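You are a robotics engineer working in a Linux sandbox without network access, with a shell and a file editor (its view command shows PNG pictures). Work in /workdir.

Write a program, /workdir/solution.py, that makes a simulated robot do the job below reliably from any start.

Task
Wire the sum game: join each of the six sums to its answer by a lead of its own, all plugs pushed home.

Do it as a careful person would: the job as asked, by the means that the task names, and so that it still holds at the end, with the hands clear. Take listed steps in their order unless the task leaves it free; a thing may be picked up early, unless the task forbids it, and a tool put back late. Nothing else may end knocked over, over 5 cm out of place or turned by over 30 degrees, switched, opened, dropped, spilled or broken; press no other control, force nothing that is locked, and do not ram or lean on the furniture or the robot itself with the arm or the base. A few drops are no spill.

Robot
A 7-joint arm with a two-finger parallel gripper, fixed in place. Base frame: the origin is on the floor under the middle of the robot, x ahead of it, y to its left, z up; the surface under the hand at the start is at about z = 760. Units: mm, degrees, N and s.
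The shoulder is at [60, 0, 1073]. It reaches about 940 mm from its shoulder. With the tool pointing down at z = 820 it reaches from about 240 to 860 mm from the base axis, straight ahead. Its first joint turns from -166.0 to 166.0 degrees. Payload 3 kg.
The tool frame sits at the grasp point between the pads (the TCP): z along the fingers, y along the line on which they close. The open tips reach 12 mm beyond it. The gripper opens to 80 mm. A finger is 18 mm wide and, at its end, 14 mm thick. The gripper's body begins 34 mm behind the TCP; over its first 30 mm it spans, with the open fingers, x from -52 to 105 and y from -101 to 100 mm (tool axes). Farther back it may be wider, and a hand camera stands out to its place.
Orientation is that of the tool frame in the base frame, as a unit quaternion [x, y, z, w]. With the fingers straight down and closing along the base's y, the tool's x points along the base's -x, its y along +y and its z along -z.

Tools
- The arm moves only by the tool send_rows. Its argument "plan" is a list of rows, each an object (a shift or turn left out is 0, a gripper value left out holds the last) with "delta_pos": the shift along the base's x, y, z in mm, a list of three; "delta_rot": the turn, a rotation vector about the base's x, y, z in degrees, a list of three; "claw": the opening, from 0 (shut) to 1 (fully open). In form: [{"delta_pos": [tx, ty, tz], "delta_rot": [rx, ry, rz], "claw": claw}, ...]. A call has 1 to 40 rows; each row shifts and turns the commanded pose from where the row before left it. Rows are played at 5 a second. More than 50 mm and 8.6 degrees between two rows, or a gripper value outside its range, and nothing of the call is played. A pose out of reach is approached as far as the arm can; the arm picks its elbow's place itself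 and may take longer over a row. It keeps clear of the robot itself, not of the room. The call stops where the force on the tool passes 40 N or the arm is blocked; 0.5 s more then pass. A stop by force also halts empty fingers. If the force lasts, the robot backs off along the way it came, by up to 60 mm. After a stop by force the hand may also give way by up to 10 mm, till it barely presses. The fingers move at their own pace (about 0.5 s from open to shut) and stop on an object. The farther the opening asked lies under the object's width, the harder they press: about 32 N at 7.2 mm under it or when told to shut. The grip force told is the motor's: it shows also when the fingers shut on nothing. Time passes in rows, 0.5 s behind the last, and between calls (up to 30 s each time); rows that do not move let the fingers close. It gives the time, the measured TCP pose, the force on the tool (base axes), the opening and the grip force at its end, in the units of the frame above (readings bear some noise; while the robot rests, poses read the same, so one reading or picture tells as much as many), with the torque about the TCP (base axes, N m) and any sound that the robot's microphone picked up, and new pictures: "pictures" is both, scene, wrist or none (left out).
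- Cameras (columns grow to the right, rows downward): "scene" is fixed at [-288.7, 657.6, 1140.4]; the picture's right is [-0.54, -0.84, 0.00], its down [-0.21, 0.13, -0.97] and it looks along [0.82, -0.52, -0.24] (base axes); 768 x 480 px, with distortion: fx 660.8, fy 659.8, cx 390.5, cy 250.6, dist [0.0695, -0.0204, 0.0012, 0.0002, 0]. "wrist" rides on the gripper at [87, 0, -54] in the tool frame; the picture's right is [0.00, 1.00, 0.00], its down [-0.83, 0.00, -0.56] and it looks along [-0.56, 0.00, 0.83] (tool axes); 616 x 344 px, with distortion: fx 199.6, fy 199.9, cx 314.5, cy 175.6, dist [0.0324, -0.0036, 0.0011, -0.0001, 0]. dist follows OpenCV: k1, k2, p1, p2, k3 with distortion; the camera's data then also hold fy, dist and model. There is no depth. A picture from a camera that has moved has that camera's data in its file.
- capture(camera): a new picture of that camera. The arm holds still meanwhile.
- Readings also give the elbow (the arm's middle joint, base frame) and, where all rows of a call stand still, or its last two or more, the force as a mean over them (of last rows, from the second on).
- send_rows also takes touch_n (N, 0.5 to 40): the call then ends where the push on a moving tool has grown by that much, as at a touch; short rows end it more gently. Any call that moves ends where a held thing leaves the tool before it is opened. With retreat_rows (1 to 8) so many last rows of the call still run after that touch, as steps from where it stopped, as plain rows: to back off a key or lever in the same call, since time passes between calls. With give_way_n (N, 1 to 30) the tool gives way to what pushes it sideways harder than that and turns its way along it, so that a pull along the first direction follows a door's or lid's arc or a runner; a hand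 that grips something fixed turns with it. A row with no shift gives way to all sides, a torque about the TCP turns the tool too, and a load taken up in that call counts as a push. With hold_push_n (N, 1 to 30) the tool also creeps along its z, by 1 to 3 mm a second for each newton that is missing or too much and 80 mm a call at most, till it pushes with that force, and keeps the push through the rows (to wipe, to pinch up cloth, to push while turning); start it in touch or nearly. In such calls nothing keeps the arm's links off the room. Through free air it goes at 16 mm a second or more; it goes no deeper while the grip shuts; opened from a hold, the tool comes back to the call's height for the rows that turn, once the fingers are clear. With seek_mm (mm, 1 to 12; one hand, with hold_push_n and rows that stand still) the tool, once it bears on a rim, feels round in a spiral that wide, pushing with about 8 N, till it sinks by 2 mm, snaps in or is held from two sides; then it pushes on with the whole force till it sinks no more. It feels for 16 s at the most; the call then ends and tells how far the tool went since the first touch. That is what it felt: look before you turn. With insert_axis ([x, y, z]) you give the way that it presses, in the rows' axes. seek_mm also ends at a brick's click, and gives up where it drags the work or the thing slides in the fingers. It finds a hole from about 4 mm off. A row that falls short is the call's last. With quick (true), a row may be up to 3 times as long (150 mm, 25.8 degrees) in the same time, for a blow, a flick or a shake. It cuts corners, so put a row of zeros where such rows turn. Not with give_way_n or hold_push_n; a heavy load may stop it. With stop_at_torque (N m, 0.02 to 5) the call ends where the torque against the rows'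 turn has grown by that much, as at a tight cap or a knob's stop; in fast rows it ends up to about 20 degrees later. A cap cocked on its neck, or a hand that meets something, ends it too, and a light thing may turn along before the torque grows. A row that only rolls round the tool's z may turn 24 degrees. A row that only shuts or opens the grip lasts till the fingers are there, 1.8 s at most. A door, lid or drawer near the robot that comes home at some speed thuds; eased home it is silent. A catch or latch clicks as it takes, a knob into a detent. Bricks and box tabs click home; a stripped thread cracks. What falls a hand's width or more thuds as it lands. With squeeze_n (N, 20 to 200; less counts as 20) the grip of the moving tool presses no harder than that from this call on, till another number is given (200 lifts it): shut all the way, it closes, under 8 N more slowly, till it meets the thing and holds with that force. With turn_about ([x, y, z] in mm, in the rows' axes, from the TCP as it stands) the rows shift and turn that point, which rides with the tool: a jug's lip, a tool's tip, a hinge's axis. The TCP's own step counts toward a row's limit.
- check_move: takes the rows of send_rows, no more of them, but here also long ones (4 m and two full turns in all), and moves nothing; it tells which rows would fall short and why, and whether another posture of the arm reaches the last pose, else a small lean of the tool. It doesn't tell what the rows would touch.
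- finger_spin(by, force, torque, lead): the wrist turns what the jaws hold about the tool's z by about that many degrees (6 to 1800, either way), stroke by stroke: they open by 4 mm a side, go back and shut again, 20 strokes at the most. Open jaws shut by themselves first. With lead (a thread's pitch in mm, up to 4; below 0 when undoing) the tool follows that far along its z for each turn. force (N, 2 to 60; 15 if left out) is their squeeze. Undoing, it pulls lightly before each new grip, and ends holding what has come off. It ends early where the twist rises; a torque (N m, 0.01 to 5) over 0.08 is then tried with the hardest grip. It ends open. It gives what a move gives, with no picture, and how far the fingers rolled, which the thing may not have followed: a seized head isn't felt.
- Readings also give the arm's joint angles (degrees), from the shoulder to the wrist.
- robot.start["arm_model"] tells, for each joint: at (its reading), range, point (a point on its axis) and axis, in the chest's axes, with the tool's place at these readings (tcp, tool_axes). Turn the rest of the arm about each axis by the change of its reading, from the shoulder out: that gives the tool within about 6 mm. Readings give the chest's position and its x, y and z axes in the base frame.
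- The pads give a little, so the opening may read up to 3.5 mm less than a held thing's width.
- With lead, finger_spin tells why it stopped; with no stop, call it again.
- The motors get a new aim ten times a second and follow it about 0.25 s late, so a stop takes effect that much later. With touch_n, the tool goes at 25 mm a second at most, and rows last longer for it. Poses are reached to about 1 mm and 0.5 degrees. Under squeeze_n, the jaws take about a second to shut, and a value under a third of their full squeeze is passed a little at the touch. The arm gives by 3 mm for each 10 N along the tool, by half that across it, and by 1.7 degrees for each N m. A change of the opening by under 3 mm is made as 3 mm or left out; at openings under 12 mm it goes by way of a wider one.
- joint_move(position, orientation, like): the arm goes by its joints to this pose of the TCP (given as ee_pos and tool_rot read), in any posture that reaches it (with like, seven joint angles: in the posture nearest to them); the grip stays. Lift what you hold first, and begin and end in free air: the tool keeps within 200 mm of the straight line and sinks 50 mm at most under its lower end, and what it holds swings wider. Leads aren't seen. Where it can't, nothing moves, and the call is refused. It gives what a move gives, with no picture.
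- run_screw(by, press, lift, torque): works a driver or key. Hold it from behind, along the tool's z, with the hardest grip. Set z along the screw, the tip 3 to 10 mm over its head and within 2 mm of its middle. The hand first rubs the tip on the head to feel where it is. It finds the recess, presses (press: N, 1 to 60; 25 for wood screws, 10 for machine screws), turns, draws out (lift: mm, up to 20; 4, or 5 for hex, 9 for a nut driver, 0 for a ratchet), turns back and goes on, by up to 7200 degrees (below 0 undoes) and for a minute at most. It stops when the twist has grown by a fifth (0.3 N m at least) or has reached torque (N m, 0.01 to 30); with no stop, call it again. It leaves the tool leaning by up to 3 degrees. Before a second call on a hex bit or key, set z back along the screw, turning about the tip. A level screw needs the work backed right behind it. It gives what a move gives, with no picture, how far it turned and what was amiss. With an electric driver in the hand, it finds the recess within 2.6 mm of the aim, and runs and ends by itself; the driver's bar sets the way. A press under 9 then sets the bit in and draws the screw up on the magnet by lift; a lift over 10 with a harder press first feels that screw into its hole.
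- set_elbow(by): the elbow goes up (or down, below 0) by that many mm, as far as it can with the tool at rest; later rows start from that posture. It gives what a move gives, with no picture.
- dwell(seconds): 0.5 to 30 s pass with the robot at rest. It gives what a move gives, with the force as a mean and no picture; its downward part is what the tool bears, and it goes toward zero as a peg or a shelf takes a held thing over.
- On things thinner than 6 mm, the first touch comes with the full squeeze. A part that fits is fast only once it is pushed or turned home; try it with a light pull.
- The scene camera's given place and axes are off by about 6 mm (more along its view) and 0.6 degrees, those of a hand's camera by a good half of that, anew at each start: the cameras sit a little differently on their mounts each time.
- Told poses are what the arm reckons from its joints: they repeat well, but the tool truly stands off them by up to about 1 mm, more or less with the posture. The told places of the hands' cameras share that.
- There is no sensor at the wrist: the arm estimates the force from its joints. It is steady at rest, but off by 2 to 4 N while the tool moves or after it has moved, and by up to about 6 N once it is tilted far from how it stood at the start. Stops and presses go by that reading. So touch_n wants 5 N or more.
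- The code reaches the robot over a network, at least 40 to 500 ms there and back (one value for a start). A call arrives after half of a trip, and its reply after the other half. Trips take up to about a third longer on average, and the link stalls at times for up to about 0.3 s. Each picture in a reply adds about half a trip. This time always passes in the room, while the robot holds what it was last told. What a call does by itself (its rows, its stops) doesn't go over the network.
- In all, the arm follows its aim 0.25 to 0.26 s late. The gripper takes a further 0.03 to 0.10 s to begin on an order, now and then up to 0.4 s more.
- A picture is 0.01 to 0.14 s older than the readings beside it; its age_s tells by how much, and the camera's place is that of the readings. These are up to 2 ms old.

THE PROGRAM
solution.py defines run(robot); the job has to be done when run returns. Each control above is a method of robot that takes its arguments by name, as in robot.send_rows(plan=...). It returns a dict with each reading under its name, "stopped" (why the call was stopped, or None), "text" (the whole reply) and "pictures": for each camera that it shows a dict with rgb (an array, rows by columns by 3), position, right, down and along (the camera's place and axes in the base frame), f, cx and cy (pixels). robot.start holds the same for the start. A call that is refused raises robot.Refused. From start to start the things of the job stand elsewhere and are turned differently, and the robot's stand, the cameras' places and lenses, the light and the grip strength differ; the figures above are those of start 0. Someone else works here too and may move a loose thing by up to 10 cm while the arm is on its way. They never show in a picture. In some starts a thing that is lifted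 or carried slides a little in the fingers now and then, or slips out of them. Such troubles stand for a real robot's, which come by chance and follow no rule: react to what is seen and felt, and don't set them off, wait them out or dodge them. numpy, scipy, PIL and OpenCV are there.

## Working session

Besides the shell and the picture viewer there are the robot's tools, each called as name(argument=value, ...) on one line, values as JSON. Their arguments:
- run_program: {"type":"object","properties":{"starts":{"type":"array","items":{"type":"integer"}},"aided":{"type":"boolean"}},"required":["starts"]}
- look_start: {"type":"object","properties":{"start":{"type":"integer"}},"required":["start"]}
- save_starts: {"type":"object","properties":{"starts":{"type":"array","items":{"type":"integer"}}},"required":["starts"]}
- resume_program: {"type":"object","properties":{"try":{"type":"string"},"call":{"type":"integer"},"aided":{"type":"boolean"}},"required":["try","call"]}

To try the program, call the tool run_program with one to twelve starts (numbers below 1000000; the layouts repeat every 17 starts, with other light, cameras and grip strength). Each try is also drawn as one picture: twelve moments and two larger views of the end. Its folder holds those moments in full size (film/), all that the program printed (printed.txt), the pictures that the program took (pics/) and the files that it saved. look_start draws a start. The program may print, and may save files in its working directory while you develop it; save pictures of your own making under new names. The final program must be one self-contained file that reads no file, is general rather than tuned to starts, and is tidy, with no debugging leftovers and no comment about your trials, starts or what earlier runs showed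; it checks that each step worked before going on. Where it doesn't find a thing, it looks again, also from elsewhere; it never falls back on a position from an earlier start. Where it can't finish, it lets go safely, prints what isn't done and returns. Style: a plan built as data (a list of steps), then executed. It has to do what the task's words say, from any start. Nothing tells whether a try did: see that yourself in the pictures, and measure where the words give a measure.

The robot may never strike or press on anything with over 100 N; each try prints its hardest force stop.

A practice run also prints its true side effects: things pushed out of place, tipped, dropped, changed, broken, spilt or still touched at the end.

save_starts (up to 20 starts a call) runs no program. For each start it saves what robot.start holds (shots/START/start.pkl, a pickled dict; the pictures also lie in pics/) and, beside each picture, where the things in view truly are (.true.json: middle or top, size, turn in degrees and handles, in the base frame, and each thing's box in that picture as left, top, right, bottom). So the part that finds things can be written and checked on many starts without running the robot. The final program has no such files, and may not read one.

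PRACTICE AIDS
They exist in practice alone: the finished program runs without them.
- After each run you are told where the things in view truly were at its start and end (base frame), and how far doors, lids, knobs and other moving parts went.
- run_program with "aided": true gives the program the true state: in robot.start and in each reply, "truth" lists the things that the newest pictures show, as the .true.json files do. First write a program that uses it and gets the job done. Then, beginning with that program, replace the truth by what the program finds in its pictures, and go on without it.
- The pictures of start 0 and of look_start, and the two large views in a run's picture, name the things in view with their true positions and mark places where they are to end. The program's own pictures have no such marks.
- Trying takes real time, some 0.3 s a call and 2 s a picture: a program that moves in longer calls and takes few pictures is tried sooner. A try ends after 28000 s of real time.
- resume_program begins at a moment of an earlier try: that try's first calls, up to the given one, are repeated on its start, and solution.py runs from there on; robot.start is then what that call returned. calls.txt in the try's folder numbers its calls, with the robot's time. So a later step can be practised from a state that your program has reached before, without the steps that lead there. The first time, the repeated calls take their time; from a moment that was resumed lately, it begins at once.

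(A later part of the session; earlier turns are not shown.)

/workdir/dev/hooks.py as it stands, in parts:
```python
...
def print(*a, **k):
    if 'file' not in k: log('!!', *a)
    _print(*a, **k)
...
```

run_program(starts=[200,201,202,203,204,205,206,207,208,209,210,211])

```text
start 200: the program ran to its end; ended at 1245 s after 786 calls; force stops 0; side effects: none; picture: runs/031_start200/film.png
truly, at the start (base frame, mm): red lead middle [101.0, 688.0, 772.0]; red plug middle [158.0, 604.0, 775.0], turned 121.0 degrees; red plug middle [185.0, 631.0, 775.0], turned -143.0 degrees; blue lead middle [155.0, 741.0, 772.0]; blue plug middle [212.0, 658.0, 775.0], turned -160.0 degrees; blue plug middle [239.0, 685.0, 775.0], turned 152.0 degrees; green lead middle [209.0, 795.0, 772.0]; green plug middle [266.0, 712.0, 775.0], turned 57.0 degrees; green plug middle [292.0, 739.0, 775.0], turned -145.0 degrees; orange lead middle [546.0, 243.0, 772.0]; orange plug middle [463.0, 299.0, 775.0], turned -160.0 degrees; orange plug middle [490.0, 326.0, 775.0], turned 56.0 degrees; purple lead middle [600.0, 296.0, 772.0]; purple plug middle [517.0, 353.0, 775.0], turned -159.0 degrees; purple plug middle [543.0, 380.0, 775.0], turned 56.0 degrees; black lead middle [654.0, 350.0, 772.0]
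truly, at the end (base frame, mm): red lead middle [360.0, 630.0, 839.0]; red plug middle [295.0, 615.0, 816.0], turned -51.0 degrees; red plug middle [398.0, 574.0, 816.0], turned 87.0 degrees; blue lead middle [334.0, 571.0, 836.0]; blue plug middle [329.0, 643.0, 816.0], turned -71.0 degrees; blue plug middle [414.0, 496.0, 816.0], turned 98.0 degrees; green lead middle [409.0, 538.0, 857.0]; green plug middle [325.0, 585.0, 816.0], turned -57.0 degrees; green plug middle [502.0, 470.0, 816.0], turned 6.0 degrees; orange lead middle [436.0, 533.0, 837.0]; orange plug middle [473.0, 437.0, 816.0], turned -42.0 degrees; orange plug middle [363.0, 609.0, 816.0], turned -164.0 degrees; purple lead middle [508.0, 476.0, 853.0]; purple plug middle [444.0, 466.0, 816.0], turned -24.0 degrees; purple plug middle [467.0, 505.0, 816.0], turned 141.0 degrees; black lead middle [437.0, 524.0, 852.0]
All sums are joined to their answers.

start 201: the program ran to its end; ended at 1362 s after 786 calls; force stops 0; side effects: none; picture: runs/031_start201/film.png
truly, at the start (base frame, mm): red lead middle [-5.0, 652.0, 772.0]; red plug middle [52.0, 569.0, 775.0], turned 121.0 degrees; red plug middle [79.0, 596.0, 775.0], turned -143.0 degrees; blue lead middle [49.0, 706.0, 772.0]; blue plug middle [106.0, 623.0, 775.0], turned -160.0 degrees; blue plug middle [133.0, 649.0, 775.0], turned 152.0 degrees; green lead middle [102.0, 760.0, 772.0]; green plug middle [159.0, 676.0, 775.0], turned 57.0 degrees; green plug middle [186.0, 703.0, 775.0], turned -145.0 degrees; orange lead middle [440.0, 207.0, 772.0]; orange plug middle [357.0, 264.0, 775.0], turned -160.0 degrees; orange plug middle [384.0, 291.0, 775.0], turned 56.0 degrees; purple lead middle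 [494.0, 261.0, 772.0]; purple plug middle [411.0, 318.0, 775.0], turned -159.0 degrees; purple plug middle [437.0, 345.0, 775.0], turned 56.0 degrees; black lead middle [548.0, 315.0, 772.0]
truly, at the end (base frame, mm): red lead middle [254.0, 595.0, 839.0]; red plug middle [189.0, 580.0, 816.0], turned -46.0 degrees; red plug middle [292.0, 539.0, 816.0], turned 96.0 degrees; blue lead middle [229.0, 537.0, 832.0]; blue plug middle [223.0, 609.0, 816.0], turned -54.0 degrees; blue plug middle [308.0, 461.0, 816.0], turned 98.0 degrees; green lead middle [312.0, 517.0, 861.0]; green plug middle [219.0, 550.0, 816.0], turned -57.0 degrees; green plug middle [396.0, 436.0, 816.0], turned 39.0 degrees; orange lead middle [330.0, 498.0, 840.0]; orange plug middle [368.0, 402.0, 816.0], turned -26.0 degrees; orange plug middle [258.0, 574.0, 816.0], turned -164.0 degrees; purple lead middle [402.0, 452.0, 854.0]; purple plug middle [338.0, 432.0, 816.0], turned -21.0 degrees; purple plug middle [362.0, 470.0, 816.0], turned 151.0 degrees; black lead middle [311.0, 502.0, 852.0]
All sums are joined to their answers.

start 202: the program ran to its end; ended at 1361 s after 830 calls; force stops 0; side effects: qz green lead is still touched; picture: runs/031_start202/film.png
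truly, at the start (base frame, mm): red lead middle [101.0, 688.0, 772.0]; red plug middle [158.0, 604.0, 775.0], turned 121.0 degrees; red plug middle [185.0, 631.0, 775.0], turned -143.0 degrees; blue lead middle [155.0, 741.0, 772.0]; blue plug middle [212.0, 658.0, 775.0], turned -160.0 degrees; blue plug middle [239.0, 685.0, 775.0], turned 152.0 degrees; green lead middle [209.0, 795.0, 772.0]; green plug middle [266.0, 712.0, 775.0], turned 57.0 degrees; green plug middle [292.0, 739.0, 775.0], turned -145.0 degrees; orange lead middle [546.0, 243.0, 772.0]; orange plug middle [463.0, 299.0, 775.0], turned -160.0 degrees; orange plug middle [490.0, 326.0, 775.0], turned 56.0 degrees; purple lead middle [600.0, 296.0, 772.0]; purple plug middle [517.0, 353.0, 775.0], turned -159.0 degrees; purple plug middle [543.0, 380.0, 775.0], turned 56.0 degrees; black lead middle [654.0, 350.0, 772.0]
truly, at the end (base frame, mm): red lead middle [322.0, 636.0, 852.0]; red plug middle [260.0, 608.0, 834.0], turned -50.0 degrees; red plug middle [368.0, 587.0, 826.0], turned 96.0 degrees; blue lead middle [310.0, 573.0, 847.0]; blue plug middle [287.0, 642.0, 831.0], turned -58.0 degrees; blue plug middle [399.0, 514.0, 826.0], turned 121.0 degrees; green lead middle [388.0, 552.0, 908.0]; green plug middle [295.0, 584.0, 833.0], turned -45.0 degrees; green plug middle [489.0, 505.0, 820.0], turned 16.0 degrees; orange lead middle [414.0, 554.0, 845.0]; orange plug middle [468.0, 467.0, 823.0], turned -20.0 degrees; orange plug middle [328.0, 615.0, 829.0], turned -154.0 degrees; purple lead middle [487.0, 502.0, 844.0]; purple plug middle [433.0, 490.0, 824.0], turned 1.0 degrees; purple plug middle [449.0, 532.0, 822.0], turned 166.0 degrees; black lead middle [423.0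, 532.0, 863.0]
checking the plugs: the box is not to be seen
All sums are joined to their answers.

start 203: the program ran to its end; ended at 1465 s after 838 calls; force stops 0; side effects: none; picture: runs/031_start203/film.png
truly, at the start (base frame, mm): red lead middle [101.0, 688.0, 772.0]; red plug middle [158.0, 604.0, 775.0], turned 121.0 degrees; red plug middle [185.0, 631.0, 775.0], turned -143.0 degrees; blue lead middle [155.0, 741.0, 772.0]; blue plug middle [212.0, 658.0, 775.0], turned -160.0 degrees; blue plug middle [239.0, 685.0, 775.0], turned 152.0 degrees; green lead middle [209.0, 795.0, 772.0]; green plug middle [266.0, 712.0, 775.0], turned 57.0 degrees; green plug middle [292.0, 739.0, 775.0], turned -145.0 degrees; orange lead middle [546.0, 243.0, 772.0]; orange plug middle [463.0, 299.0, 775.0], turned -160.0 degrees; orange plug middle [490.0, 326.0, 775.0], turned 56.0 degrees; purple lead middle [600.0, 296.0, 772.0]; purple plug middle [517.0, 353.0, 775.0], turned -159.0 degrees; purple plug middle [543.0, 380.0, 775.0], turned 56.0 degrees; black lead middle [654.0, 350.0, 772.0]
truly, at the end (base frame, mm): red lead middle [360.0, 630.0, 839.0]; red plug middle [296.0, 615.0, 816.0], turned -49.0 degrees; red plug middle [398.0, 575.0, 816.0], turned 84.0 degrees; blue lead middle [334.0, 568.0, 840.0]; blue plug middle [329.0, 644.0, 816.0], turned -68.0 degrees; blue plug middle [415.0, 497.0, 816.0], turned 103.0 degrees; green lead middle [415.0, 545.0, 866.0]; green plug middle [325.0, 585.0, 816.0], turned -60.0 degrees; green plug middle [503.0, 471.0, 816.0], turned 40.0 degrees; orange lead middle [438.0, 534.0, 839.0]; orange plug middle [474.0, 437.0, 816.0], turned -41.0 degrees; orange plug middle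 [364.0, 609.0, 816.0], turned -165.0 degrees; purple lead middle [508.0, 478.0, 854.0]; purple plug middle [444.0, 467.0, 816.0], turned -26.0 degrees; purple plug middle [468.0, 505.0, 816.0], turned 142.0 degrees; black lead middle [442.0, 512.0, 858.0]
All sums are joined to their answers.

start 204: the program ran to its end; ended at 1462 s after 910 calls; force stops 0; side effects: none; picture: runs/031_start204/film.png
truly, at the start (base frame, mm): red lead middle [453.0, 530.0, 772.0]; red plug middle [435.0, 430.0, 775.0], turned 105.0 degrees; red plug middle [473.0, 430.0, 775.0], turned 171.0 degrees; blue lead middle [529.0, 530.0, 772.0]; blue plug middle [511.0, 431.0, 775.0], turned 158.0 degrees; blue plug middle [549.0, 431.0, 775.0], turned 82.0 degrees; green lead middle [605.0, 531.0, 772.0]; green plug middle [587.0, 431.0, 775.0], turned 16.0 degrees; green plug middle [625.0, 431.0, 775.0], turned 168.0 degrees; orange lead middle [457.0, -100.0, 772.0]; orange plug middle [438.0, -1.0, 775.0], turned 147.0 degrees; orange plug middle [475.0, -1.0, 775.0], turned 13.0 degrees; purple lead middle [533.0, -100.0, 772.0]; purple plug middle [514.0, 0.0, 775.0], turned 147.0 degrees; purple plug middle [551.0, 0.0, 775.0], turned 13.0 degrees; black lead middle [609.0, -99.0, 772.0]
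truly, at the end (base frame, mm): red lead middle [596.0, 308.0, 839.0]; red plug middle [540.0, 341.0, 816.0], turned -93.0 degrees; red plug middle [585.0, 240.0, 816.0], turned 54.0 degrees; blue lead middle [539.0, 283.0, 832.0]; blue plug middle [584.0, 338.0, 816.0], turned -100.0 degrees; blue plug middle [541.0, 174.0, 816.0], turned 56.0 degrees; green lead middle [587.0, 212.0, 865.0]; green plug middle [540.0, 300.0, 816.0], turned -103.0 degrees; green plug middle [586.0, 93.0, 816.0], turned -5.0 degrees; orange lead middle [582.0, 183.0, 836.0]; orange plug middle [542.0, 90.0, 816.0], turned -85.0 degrees; orange plug middle [585.0, 289.0, 816.0], turned 151.0 degrees; purple lead middle [582.0, 92.0, 836.0]; purple plug middle [542.0, 132.0, 816.0], turned -67.0 degrees; purple plug middle [585.0, 142.0, 816.0], turned 91.0 degrees; black lead middle [568.0, 166.0, 859.0]
All sums are joined to their answers.

start 205: the program ran to its end; ended at 1332 s after 819 calls; force stops 0; side effects: none; picture: runs/031_start205/film.png
truly, at the start (base frame, mm): red lead middle [551.0, 409.0, 772.0]; red plug middle [532.0, 310.0, 775.0], turned 105.0 degrees; red plug middle [570.0, 310.0, 775.0], turned 171.0 degrees; blue lead middle [627.0, 409.0, 772.0]; blue plug middle [608.0, 310.0, 775.0], turned 158.0 degrees; blue plug middle [646.0, 310.0, 775.0], turned 82.0 degrees; green lead middle [703.0, 410.0, 772.0]; green plug middle [685.0, 310.0, 775.0], turned 15.0 degrees; green plug middle [722.0, 310.0, 775.0], turned 168.0 degrees; orange lead middle [553.0, -221.0, 772.0]; orange plug middle [534.0, -121.0, 775.0], turned 146.0 degrees; orange plug middle [572.0, -121.0, 775.0], turned 13.0 degrees; purple lead middle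 [629.0, -220.0, 772.0]; purple plug middle [610.0, -121.0, 775.0], turned 146.0 degrees; purple plug middle [648.0, -121.0, 775.0], turned 13.0 degrees; black lead middle [705.0, -220.0, 772.0]
truly, at the end (base frame, mm): red lead middle [695.0, 186.0, 839.0]; red plug middle [637.0, 220.0, 816.0], turned -106.0 degrees; red plug middle [682.0, 119.0, 816.0], turned 36.0 degrees; blue lead middle [635.0, 163.0, 833.0]; blue plug middle [681.0, 217.0, 816.0], turned -104.0 degrees; blue plug middle [638.0, 53.0, 816.0], turned 54.0 degrees; green lead middle [664.0, 85.0, 853.0]; green plug middle [637.0, 179.0, 816.0], turned -87.0 degrees; green plug middle [682.0, -28.0, 816.0], turned -35.0 degrees; orange lead middle [678.0, 63.0, 838.0]; orange plug middle [638.0, -31.0, 816.0], turned -70.0 degrees; orange plug middle [682.0, 168.0, 816.0], turned 132.0 degrees; purple lead middle [683.0, -30.0, 846.0]; purple plug middle [638.0, 11.0, 816.0], turned -57.0 degrees; purple plug middle [682.0, 21.0, 816.0], turned 95.0 degrees; black lead middle [670.0, 40.0, 864.0]
All sums are joined to their answers.

start 206: the program ran to its end; ended at 1452 s after 820 calls; force stops 0; side effects: qz green lead is still touched; picture: runs/031_start206/film.png
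truly, at the start (base frame, mm): red lead middle [50.0, 584.0, 772.0]; red plug middle [108.0, 501.0, 775.0], turned 150.0 degrees; red plug middle [135.0, 528.0, 775.0], turned -144.0 degrees; blue lead middle [104.0, 639.0, 772.0]; blue plug middle [161.0, 556.0, 775.0], turned -157.0 degrees; blue plug middle [188.0, 583.0, 775.0], turned 127.0 degrees; green lead middle [157.0, 693.0, 772.0]; green plug middle [215.0, 610.0, 775.0], turned 61.0 degrees; green plug middle [241.0, 637.0, 775.0], turned -146.0 degrees; orange lead middle [499.0, 143.0, 772.0]; orange plug middle [415.0, 199.0, 775.0], turned -168.0 degrees; orange plug middle [442.0, 226.0, 775.0], turned 58.0 degrees; purple lead middle [553.0, 197.0, 772.0]; purple plug middle [469.0, 253.0, 775.0], turned -168.0 degrees; purple plug middle [495.0, 280.0, 775.0], turned 58.0 degrees; black lead middle [606.0, 251.0, 772.0]
truly, at the end (base frame, mm): red lead middle [275.0, 534.0, 852.0]; red plug middle [213.0, 505.0, 834.0], turned -42.0 degrees; red plug middle [321.0, 485.0, 827.0], turned 91.0 degrees; blue lead middle [260.0, 473.0, 854.0]; blue plug middle [240.0, 540.0, 831.0], turned -55.0 degrees; blue plug middle [352.0, 411.0, 827.0], turned 104.0 degrees; green lead middle [340.0, 449.0, 908.0]; green plug middle [248.0, 482.0, 833.0], turned -38.0 degrees; green plug middle [442.0, 402.0, 820.0], turned 19.0 degrees; orange lead middle [367.0, 451.0, 846.0]; orange plug middle [421.0, 364.0, 823.0], turned -27.0 degrees; orange plug middle [281.0, 512.0, 829.0], turned -148.0 degrees; purple lead middle [444.0, 400.0, 847.0]; purple plug middle [386.0, 388.0, 824.0], turned -6.0 degrees; purple plug middle [402.0, 430.0, 822.0], turned 150.0 degrees; black lead middle [383.0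, 428.0, 864.0]
checking the plugs: the box is not to be seen
All sums are joined to their answers.

start 207: the program ran to its end; ended at 1410 s after 799 calls; force stops 1, the hardest at 40 N; side effects: none; picture: runs/031_start207/film.png
truly, at the start (base frame, mm): red lead middle [30.0, 617.0, 772.0]; red plug middle [87.0, 534.0, 775.0], turned 121.0 degrees; red plug middle [114.0, 560.0, 775.0], turned -143.0 degrees; blue lead middle [84.0, 671.0, 772.0]; blue plug middle [141.0, 587.0, 775.0], turned -160.0 degrees; blue plug middle [168.0, 614.0, 775.0], turned 152.0 degrees; green lead middle [138.0, 725.0, 772.0]; green plug middle [195.0, 641.0, 775.0], turned 57.0 degrees; green plug middle [222.0, 668.0, 775.0], turned -145.0 degrees; orange lead middle [476.0, 172.0, 772.0]; orange plug middle [392.0, 229.0, 775.0], turned -160.0 degrees; orange plug middle [419.0, 256.0, 775.0], turned 56.0 degrees; purple lead middle [530.0, 226.0, 772.0]; purple plug middle [446.0, 282.0, 775.0], turned -159.0 degrees; purple plug middle [473.0, 309.0, 775.0], turned 56.0 degrees; black lead middle [583.0, 280.0, 772.0]
truly, at the end (base frame, mm): red lead middle [288.0, 560.0, 838.0]; red plug middle [225.0, 544.0, 816.0], turned -53.0 degrees; red plug middle [327.0, 504.0, 816.0], turned 80.0 degrees; blue lead middle [264.0, 503.0, 833.0]; blue plug middle [258.0, 573.0, 816.0], turned -67.0 degrees; blue plug middle [343.0, 426.0, 816.0], turned 98.0 degrees; green lead middle [343.0, 463.0, 849.0]; green plug middle [254.0, 515.0, 816.0], turned -49.0 degrees; green plug middle [431.0, 400.0, 816.0], turned 6.0 degrees; orange lead middle [364.0, 462.0, 837.0]; orange plug middle [402.0, 366.0, 816.0], turned -37.0 degrees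; orange plug middle [293.0, 538.0, 816.0], turned -164.0 degrees; purple lead middle [430.0, 397.0, 837.0]; purple plug middle [373.0, 396.0, 816.0], turned -25.0 degrees; purple plug middle [396.0, 434.0, 816.0], turned 140.0 degrees; black lead middle [350.0, 454.0, 839.0]
All sums are joined to their answers.

start 208: the program ran to its end; ended at 1237 s after 793 calls; force stops 1, the hardest at 40 N; side effects: none; picture: runs/031_start208/film.png
truly, at the start (base frame, mm): red lead middle [508.0, 465.0, 772.0]; red plug middle [489.0, 366.0, 775.0], turned 76.0 degrees; red plug middle [527.0, 366.0, 775.0], turned 172.0 degrees; blue lead middle [583.0, 465.0, 772.0]; blue plug middle [565.0, 366.0, 775.0], turned 155.0 degrees; blue plug middle [603.0, 366.0, 775.0], turned 107.0 degrees; green lead middle [660.0, 465.0, 772.0]; green plug middle [641.0, 366.0, 775.0], turned 12.0 degrees; green plug middle [679.0, 366.0, 775.0], turned 170.0 degrees; orange lead middle [508.0, -165.0, 772.0]; orange plug middle [489.0, -65.0, 775.0], turned 155.0 degrees; orange plug middle [527.0, -65.0, 775.0], turned 11.0 degrees; purple lead middle [584.0, -165.0, 772.0]; purple plug middle [565.0, -65.0, 775.0], turned 156.0 degrees; purple plug middle [603.0, -65.0, 775.0], turned 11.0 degrees; black lead middle [660.0, -164.0, 772.0]
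truly, at the end (base frame, mm): red lead middle [650.0, 242.0, 839.0]; red plug middle [594.0, 276.0, 816.0], turned -94.0 degrees; red plug middle [638.0, 175.0, 816.0], turned 51.0 degrees; blue lead middle [591.0, 219.0, 834.0]; blue plug middle [637.0, 273.0, 816.0], turned -112.0 degrees; blue plug middle [594.0, 109.0, 816.0], turned 54.0 degrees; green lead middle [637.0, 146.0, 859.0]; green plug middle [594.0, 235.0, 816.0], turned -95.0 degrees; green plug middle [638.0, 28.0, 816.0], turned -7.0 degrees; orange lead middle [637.0, 119.0, 839.0]; orange plug middle [594.0, 25.0, 816.0], turned -83.0 degrees; orange plug middle [638.0, 224.0, 816.0], turned 151.0 degrees; purple lead middle [653.0, 36.0, 853.0]; purple plug middle [594.0, 67.0, 816.0], turned -69.0 degrees; purple plug middle [638.0, 77.0, 816.0], turned 96.0 degrees; black lead middle [621.0, 98.0, 861.0]
All sums are joined to their answers.

start 209: the program ran to its end; ended at 133 s after 105 calls; force stops 0; side effects: none; picture: runs/031_start209/film.png
truly, at the start (base frame, mm): red lead middle [508.0, 565.0, 772.0]; red plug middle [489.0, 466.0, 775.0], turned 76.0 degrees; red plug middle [527.0, 466.0, 775.0], turned 172.0 degrees; blue lead middle [583.0, 565.0, 772.0]; blue plug middle [565.0, 466.0, 775.0], turned 155.0 degrees; blue plug middle [603.0, 466.0, 775.0], turned 107.0 degrees; green lead middle [660.0, 565.0, 772.0]; green plug middle [641.0, 466.0, 775.0], turned 12.0 degrees; green plug middle [679.0, 466.0, 775.0], turned 170.0 degrees; orange lead middle [508.0, -65.0, 772.0]; orange plug middle [489.0, 35.0, 775.0], turned 155.0 degrees; orange plug middle [527.0, 35.0, 775.0], turned 11.0 degrees; purple lead middle [584.0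, -65.0, 772.0]; purple plug middle [565.0, 35.0, 775.0], turned 156.0 degrees; purple plug middle [603.0, 35.0, 775.0], turned 11.0 degrees; black lead middle [660.0, -64.0, 772.0]
truly, at the end (base frame, mm): red lead middle [508.0, 565.0, 772.0]; red plug middle [489.0, 466.0, 775.0], turned 76.0 degrees; red plug middle [527.0, 466.0, 775.0], turned 172.0 degrees; blue lead middle [583.0, 565.0, 772.0]; blue plug middle [565.0, 466.0, 775.0], turned 155.0 degrees; blue plug middle [603.0, 466.0, 775.0], turned 107.0 degrees; green lead middle [660.0, 565.0, 772.0]; green plug middle [641.0, 466.0, 775.0], turned 12.0 degrees; green plug middle [679.0, 466.0, 775.0], turned 170.0 degrees; orange lead middle [508.0, -65.0, 772.0]; orange plug middle [489.0, 35.0, 775.0], turned 155.0 degrees; orange plug middle [527.0, 35.0, 775.0], turned 11.0 degrees; purple lead middle [584.0, -65.0, 772.0]; purple plug middle [565.0, 35.0, 775.0], turned 156.0 degrees; purple plug middle [603.0, 35.0, 775.0], turned 11.0 degrees; black lead middle [660.0, -64.0, 772.0]
looking round: the sockets do not show well enough
looking round: the sockets do not show well enough
looking round: the sockets do not show well enough
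looking round: the sockets do not show well enough
Not done: all the sums.

start 210: the program ran to its end; ended at 1534 s after 961 calls; force stops 0; side effects: none; picture: runs/031_start210/film.png
truly, at the start (base frame, mm): red lead middle [101.0, 617.0, 772.0]; red plug middle [158.0, 534.0, 775.0], turned 121.0 degrees; red plug middle [185.0, 560.0, 775.0], turned -143.0 degrees; blue lead middle [155.0, 671.0, 772.0]; blue plug middle [212.0, 587.0, 775.0], turned -160.0 degrees; blue plug middle [239.0, 614.0, 775.0], turned 152.0 degrees; green lead middle [209.0, 725.0, 772.0]; green plug middle [266.0, 641.0, 775.0], turned 57.0 degrees; green plug middle [292.0, 668.0, 775.0], turned -145.0 degrees; orange lead middle [546.0, 172.0, 772.0]; orange plug middle [463.0, 229.0, 775.0], turned -160.0 degrees; orange plug middle [490.0, 256.0, 775.0], turned 56.0 degrees; purple lead middle [600.0, 226.0, 772.0]; purple plug middle [517.0, 282.0, 775.0], turned -159.0 degrees; purple plug middle [543.0, 309.0, 775.0], turned 56.0 degrees; black lead middle [654.0, 280.0, 772.0]
truly, at the end (base frame, mm): red lead middle [360.0, 560.0, 838.0]; red plug middle [295.0, 544.0, 816.0], turned -51.0 degrees; red plug middle [398.0, 504.0, 816.0], turned 89.0 degrees; blue lead middle [335.0, 503.0, 833.0]; blue plug middle [329.0, 573.0, 816.0], turned -91.0 degrees; blue plug middle [414.0, 426.0, 816.0], turned 100.0 degrees; green lead middle [409.0, 466.0, 856.0]; green plug middle [325.0, 515.0, 816.0], turned -57.0 degrees; green plug middle [502.0, 400.0, 816.0], turned 22.0 degrees; orange lead middle [436.0, 462.0, 838.0]; orange plug middle [473.0, 366.0, 816.0], turned -38.0 degrees; orange plug middle [364.0, 538.0, 816.0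], turned 174.0 degrees; purple lead middle [501.0, 398.0, 839.0]; purple plug middle [444.0, 396.0, 816.0], turned -26.0 degrees; purple plug middle [467.0, 434.0, 816.0], turned 140.0 degrees; black lead middle [452.0, 437.0, 859.0]
the first plug for 3+4=7: the plug does not stand straight in the fingers
All sums are joined to their answers.

start 211: the program ran to its end; ended at 1693 s after 960 calls; force stops 0; side effects: none; picture: runs/031_start211/film.png
truly, at the start (base frame, mm): red lead middle [-5.0, 652.0, 772.0]; red plug middle [52.0, 569.0, 775.0], turned 121.0 degrees; red plug middle [79.0, 596.0, 775.0], turned -143.0 degrees; blue lead middle [49.0, 706.0, 772.0]; blue plug middle [106.0, 623.0, 775.0], turned -160.0 degrees; blue plug middle [133.0, 649.0, 775.0], turned 152.0 degrees; green lead middle [102.0, 760.0, 772.0]; green plug middle [159.0, 676.0, 775.0], turned 57.0 degrees; green plug middle [186.0, 703.0, 775.0], turned -145.0 degrees; orange lead middle [440.0, 207.0, 772.0]; orange plug middle [357.0, 264.0, 775.0], turned -160.0 degrees; orange plug middle [384.0, 291.0, 775.0], turned 56.0 degrees; purple lead middle [494.0, 261.0, 772.0]; purple plug middle [411.0, 318.0, 775.0], turned -159.0 degrees; purple plug middle [437.0, 345.0, 775.0], turned 56.0 degrees; black lead middle [548.0, 315.0, 772.0]
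truly, at the end (base frame, mm): red lead middle [244.0, 603.0, 837.0]; red plug middle [180.0, 586.0, 816.0], turned -54.0 degrees; red plug middle [283.0, 547.0, 816.0], turned 83.0 degrees; blue lead middle [220.0, 543.0, 832.0]; blue plug middle [213.0, 615.0, 816.0], turned -50.0 degrees; blue plug middle [300.0, 469.0, 816.0], turned 99.0 degrees; green lead middle [297.0, 505.0, 851.0]; green plug middle [210.0, 556.0, 816.0], turned -55.0 degrees; green plug middle [389.0, 445.0, 816.0], turned 12.0 degrees; orange lead middle [321.0, 506.0, 837.0]; orange plug middle [361.0, 410.0, 816.0], turned -40.0 degrees; orange plug middle [248.0, 581.0, 816.0], turned -162.0 degrees; purple lead middle [388.0, 442.0, 838.0]; purple plug middle [331.0, 440.0, 816.0], turned -22.0 degrees; purple plug middle [354.0, 478.0, 816.0], turned 139.0 degrees; black lead middle [243.0, 558.0, 848.0]
the second plug for 8+7=15: no plug of the lead is seen where it can be taken
the second plug for 8+7=15: no plug of the lead is seen where it can be taken
the second plug for 8+7=15: the plug is not where it was seen
the second plug for 8+7=15: no plug of the lead is seen where it can be taken
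the second plug for 8+7=15: no plug of the lead is seen where it can be taken
the second plug for 8+7=15: no plug of the lead is seen where it can be taken
the second plug for 8+7=15: there is no room to take the plug
the second plug for 8+7=15: no plug of the lead is seen where it can be taken
Not done: the second plug for 8+7=15.
```

View /workdir/runs/031_start202/film.png

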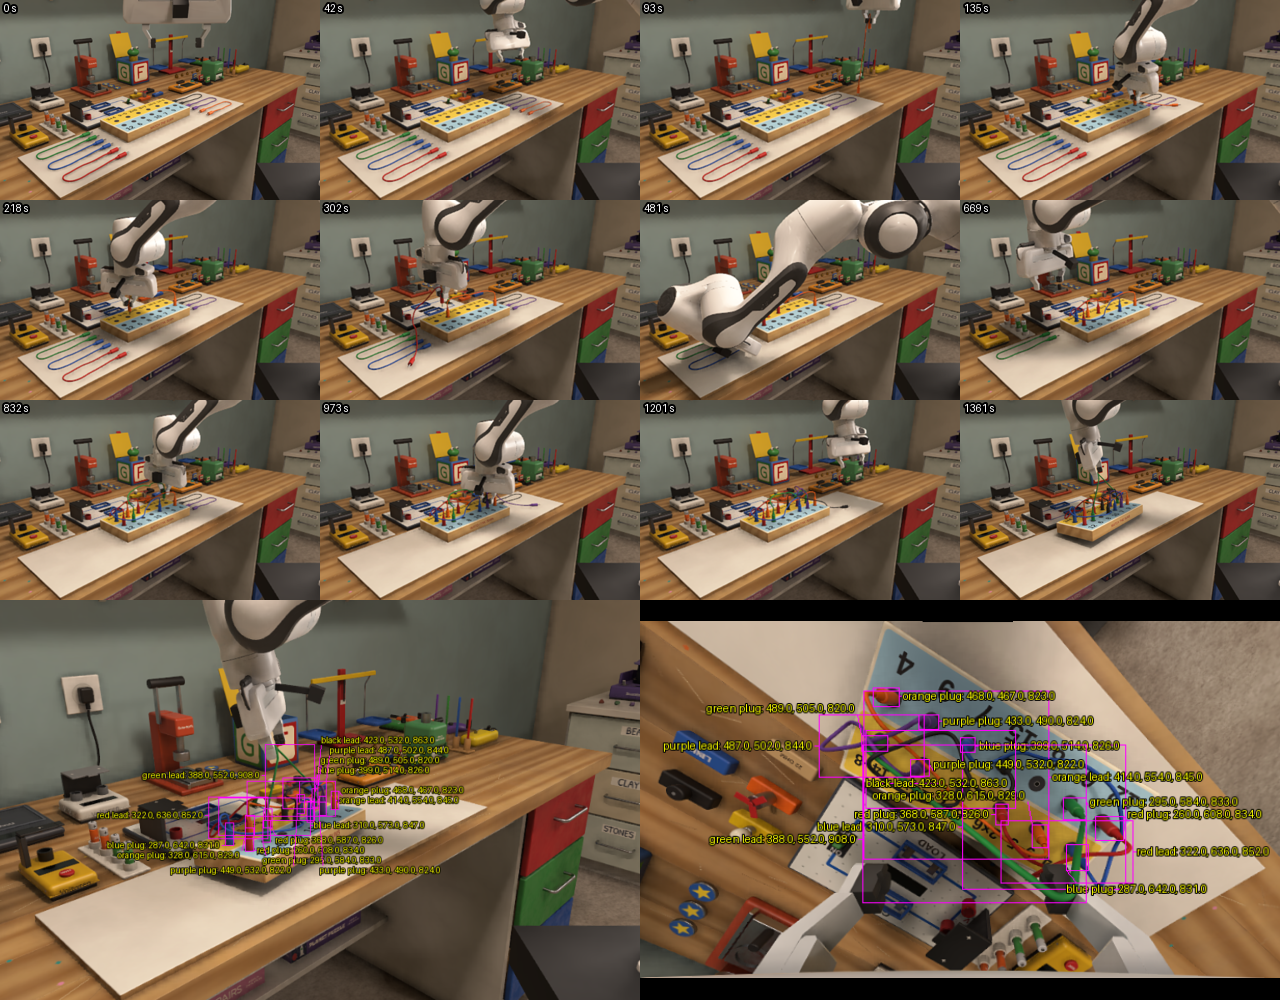

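```bash
cd /workdir && ls runs/031_start202/pics | grep wrist.png | tail -14 | tr '\n' ' '; echo; ls runs/031_start206/pics | grep wrist.png | tail -14 | tr '\n' ' '; echo; ls runs/031_start209/pics | grep wrist.png | tr '\n' ' '; echo; ls runs/031_start211/pics | grep wrist.png | tail -75 | tr '\n' ' '; cat runs/031_start202/pics/$(ls runs/031_start202/pics | grep wrist.json | tail -1); cat dev/tile.py
```

```text
762_wrist.png 791_wrist.png 795_wrist.png 803_wrist.png 806_wrist.png 813_wrist.png 816_wrist.png 830_wrist.png 875_wrist.png 878_wrist.png 881_wrist.png 884_wrist.png 887_wrist.png 890_wrist.png 
746_wrist.png 776_wrist.png 779_wrist.png 788_wrist.png 791_wrist.png 798_wrist.png 801_wrist.png 814_wrist.png 863_wrist.png 866_wrist.png 870_wrist.png 873_wrist.png 876_wrist.png 879_wrist.png 
000_wrist.png 004_wrist.png 008_wrist.png 012_wrist.png 015_wrist.png 019_wrist.png 023_wrist.png 026_wrist.png 030_wrist.png 035_wrist.png 039_wrist.png 043_wrist.png 046_wrist.png 050_wrist.png 053_wrist.png 057_wrist.png 060_wrist.png 065_wrist.png 069_wrist.png 073_wrist.png 077_wrist.png 080_wrist.png 084_wrist.png 087_wrist.png 091_wrist.png 096_wrist.png 099_wrist.png 104_wrist.png 107_wrist.png 111_wrist.png 114_wrist.png 118_wrist.png 121_wrist.png 
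485_wrist.png 512_wrist.png 515_wrist.png 524_wrist.png 531_wrist.png 534_wrist.png 545_wrist.png 574_wrist.png 577_wrist.png 586_wrist.png 593_wrist.png 599_wrist.png 611_wrist.png 638_wrist.png 642_wrist.png 650_wrist.png 657_wrist.png 660_wrist.png 670_wrist.png 699_wrist.png 702_wrist.png 705_wrist.png 714_wrist.png 721_wrist.png 727_wrist.png 737_wrist.png 766_wrist.png 769_wrist.png 777_wrist.png 781_wrist.png 788_wrist.png 791_wrist.png 802_wrist.png 858_wrist.png 861_wrist.png 864_wrist.png 867_wrist.png 870_wrist.png 874_wrist.png 877_wrist.png 880_wrist.png 885_wrist.png 888_wrist.png 891_wrist.png 894_wrist.png 897_wrist.png 902_wrist.png 905_wrist.png 908_wrist.png 911_wrist.png 915_wrist.png 918_wrist.png 924_wrist.png 927_wrist.png 930_wrist.png 933_wrist.png 936_wrist.png 941_wrist.png 944_wrist.png 947_wrist.png 950_wrist.png 953_wrist.png 956_wrist.png 960_wrist.png 963_wrist.png 968_wrist.png 971_wrist.png 974_wrist.png 977_wrist.png 980_wrist.png 985_wrist.png 988_wrist.png 991_wrist.png 994_wrist.png 999_wrist.png {"position": [396.7, 502.6, 1030.1], "right": [-0.9956, 0.0915, -0.0175], "down": [0.0807, 0.9409, 0.3289], "along": [0.0465, 0.326, -0.9442], "f": 199.6, "cx": 314.5, "cy": 175.6, "fy": 199.9, "dist": [0.0324, -0.0036, 0.0011, -0.0001, 0], "model": "radial", "age_s": 0.122}import sys,cv2,numpy as np
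# tile.py out cols scale files...
out,cols,sc=sys.argv[1],int(sys.argv[2]),float(sys.argv[3])
ims=[cv2.imread(f) for f in sys.argv[4:]]
h=max(i.shape[0] for i in ims); w=max(i.shape[1] for i in ims)
T=[]
for i,f in zip(ims,sys.argv[4:]):
    t=np.zeros((h,w,3),np.uint8); t[:i.shape[0],:i.shape[1]]=i
    t=cv2.resize(t,None,fx=sc,fy=sc,interpolation=cv2.INTER_CUBIC if sc>1 else cv2.INTER_AREA)
    cv2.putText(t,f.split('/')[-1][:-4],(3,14),0,0.5,(0,255,255),1); T.append(t)
while len(T)%cols: T.append(T[0]*0)
cv2.imwrite(out,np.vstack([np.hstack(T[i:i+cols]) for i in range(0,len(T),cols)]))
```

```bash
cd /workdir && P=runs/031_start202/pics; Q=runs/031_start206/pics; python3 dev/tile.py v/a.png 3 1.0 $P/{813,816,830,875,878,881}_wrist.png $Q/{801,814,863,866,870,879}_wrist.png; cp runs/031_start202/film/11_*.png v/b.png; python3 -c "
import cv2; im=cv2.imread('/workdir/v/b.png'); print(im.shape)
im2=cv2.imread(__import__('glob').glob('/workdir/runs/031_start206/film/11_*.png')[0])
import numpy as np
cv2.imwrite('/workdir/v/b.png',np.hstack([cv2.resize(i[40:370,180:520],None,fx=2.6,fy=2.6,interpolation=cv2.INTER_CUBIC) for i in (im,im2)]))"
```

```text
(400, 640, 3)
```

View /workdir/v/a.png

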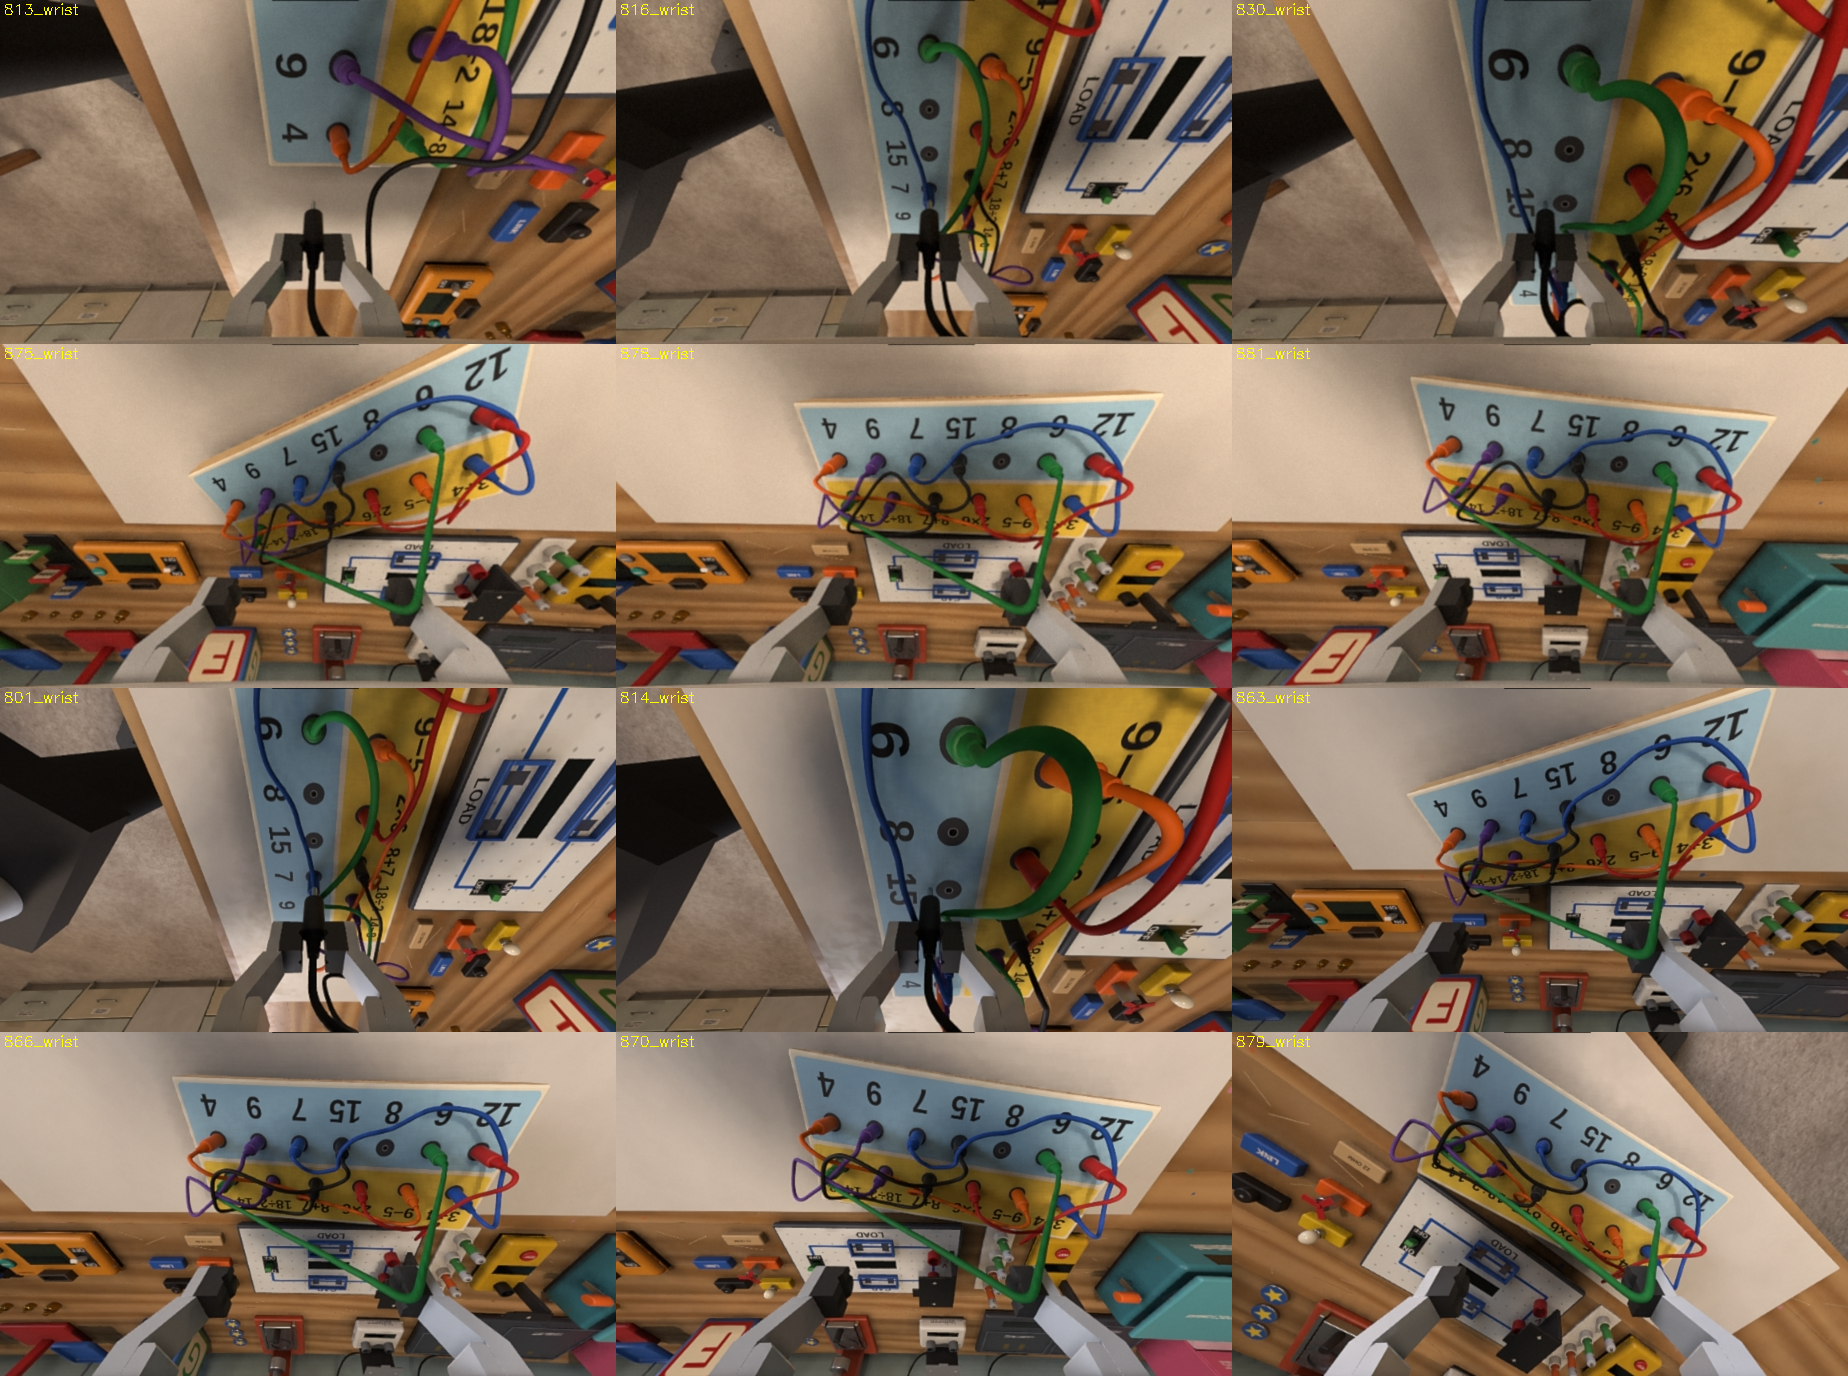

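View /workdir/v/b.png

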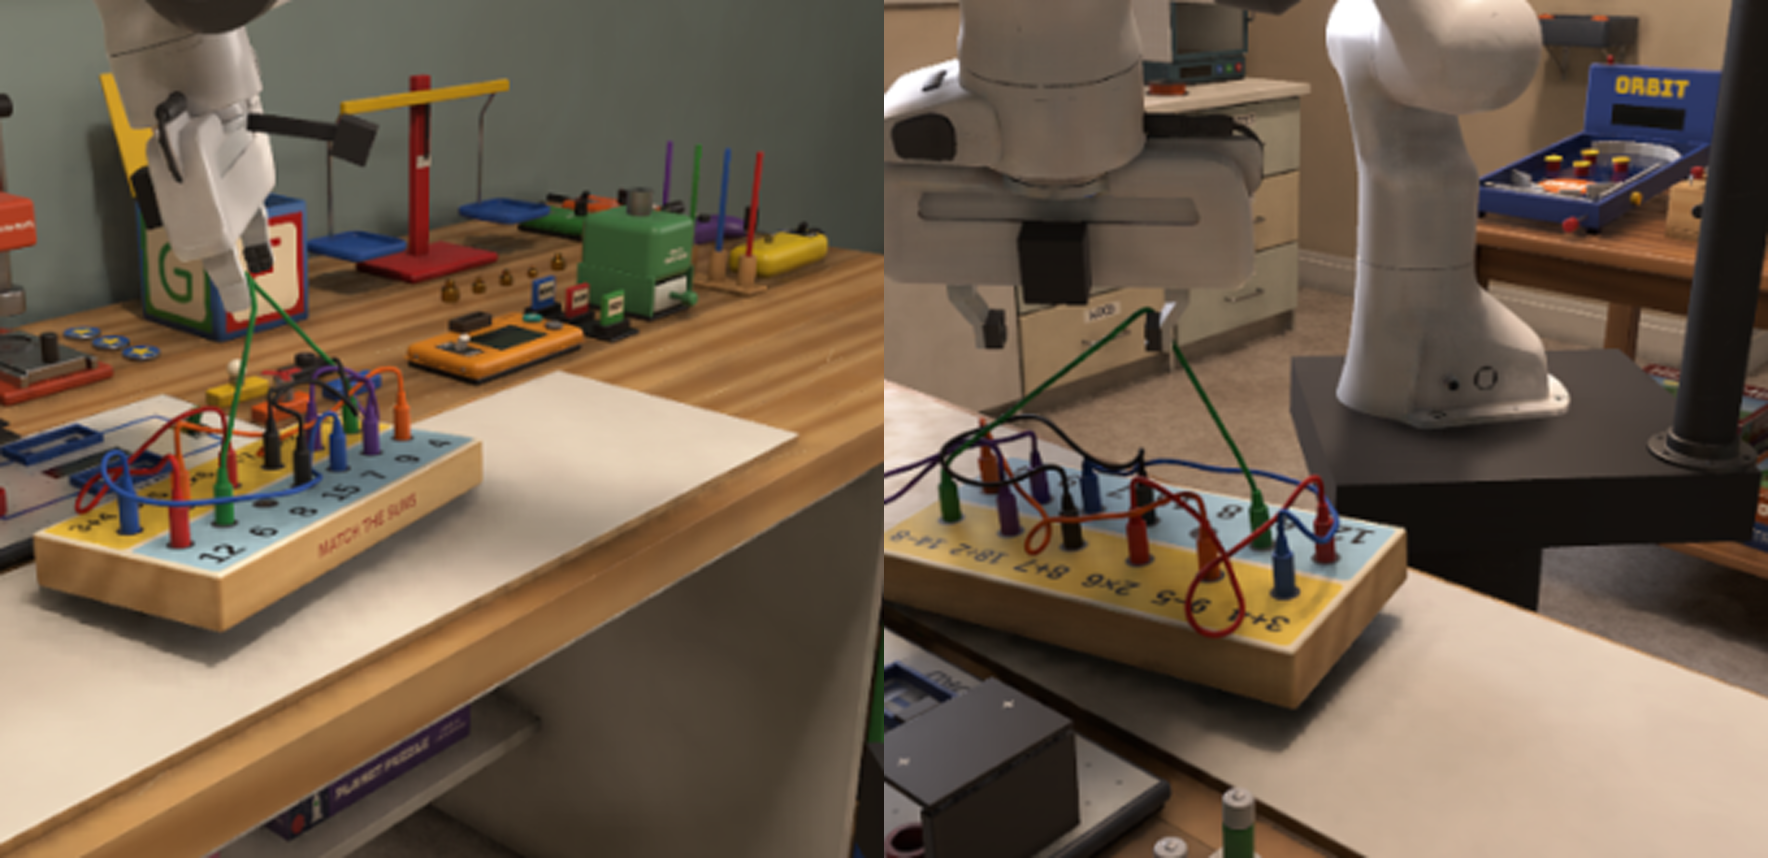

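```bash
cd /workdir && P=runs/031_start211/pics; python3 dev/tile.py v/a.png 3 1.0 $P/{766,769,777,781,788,791,802,858,861,864,867,880}_wrist.png; P=runs/031_start209/pics; python3 dev/tile.py v/b.png 3 1.0 $P/{004,008,012,015,019,023,026,030,035}_wrist.png
```

```text
(no output)
```

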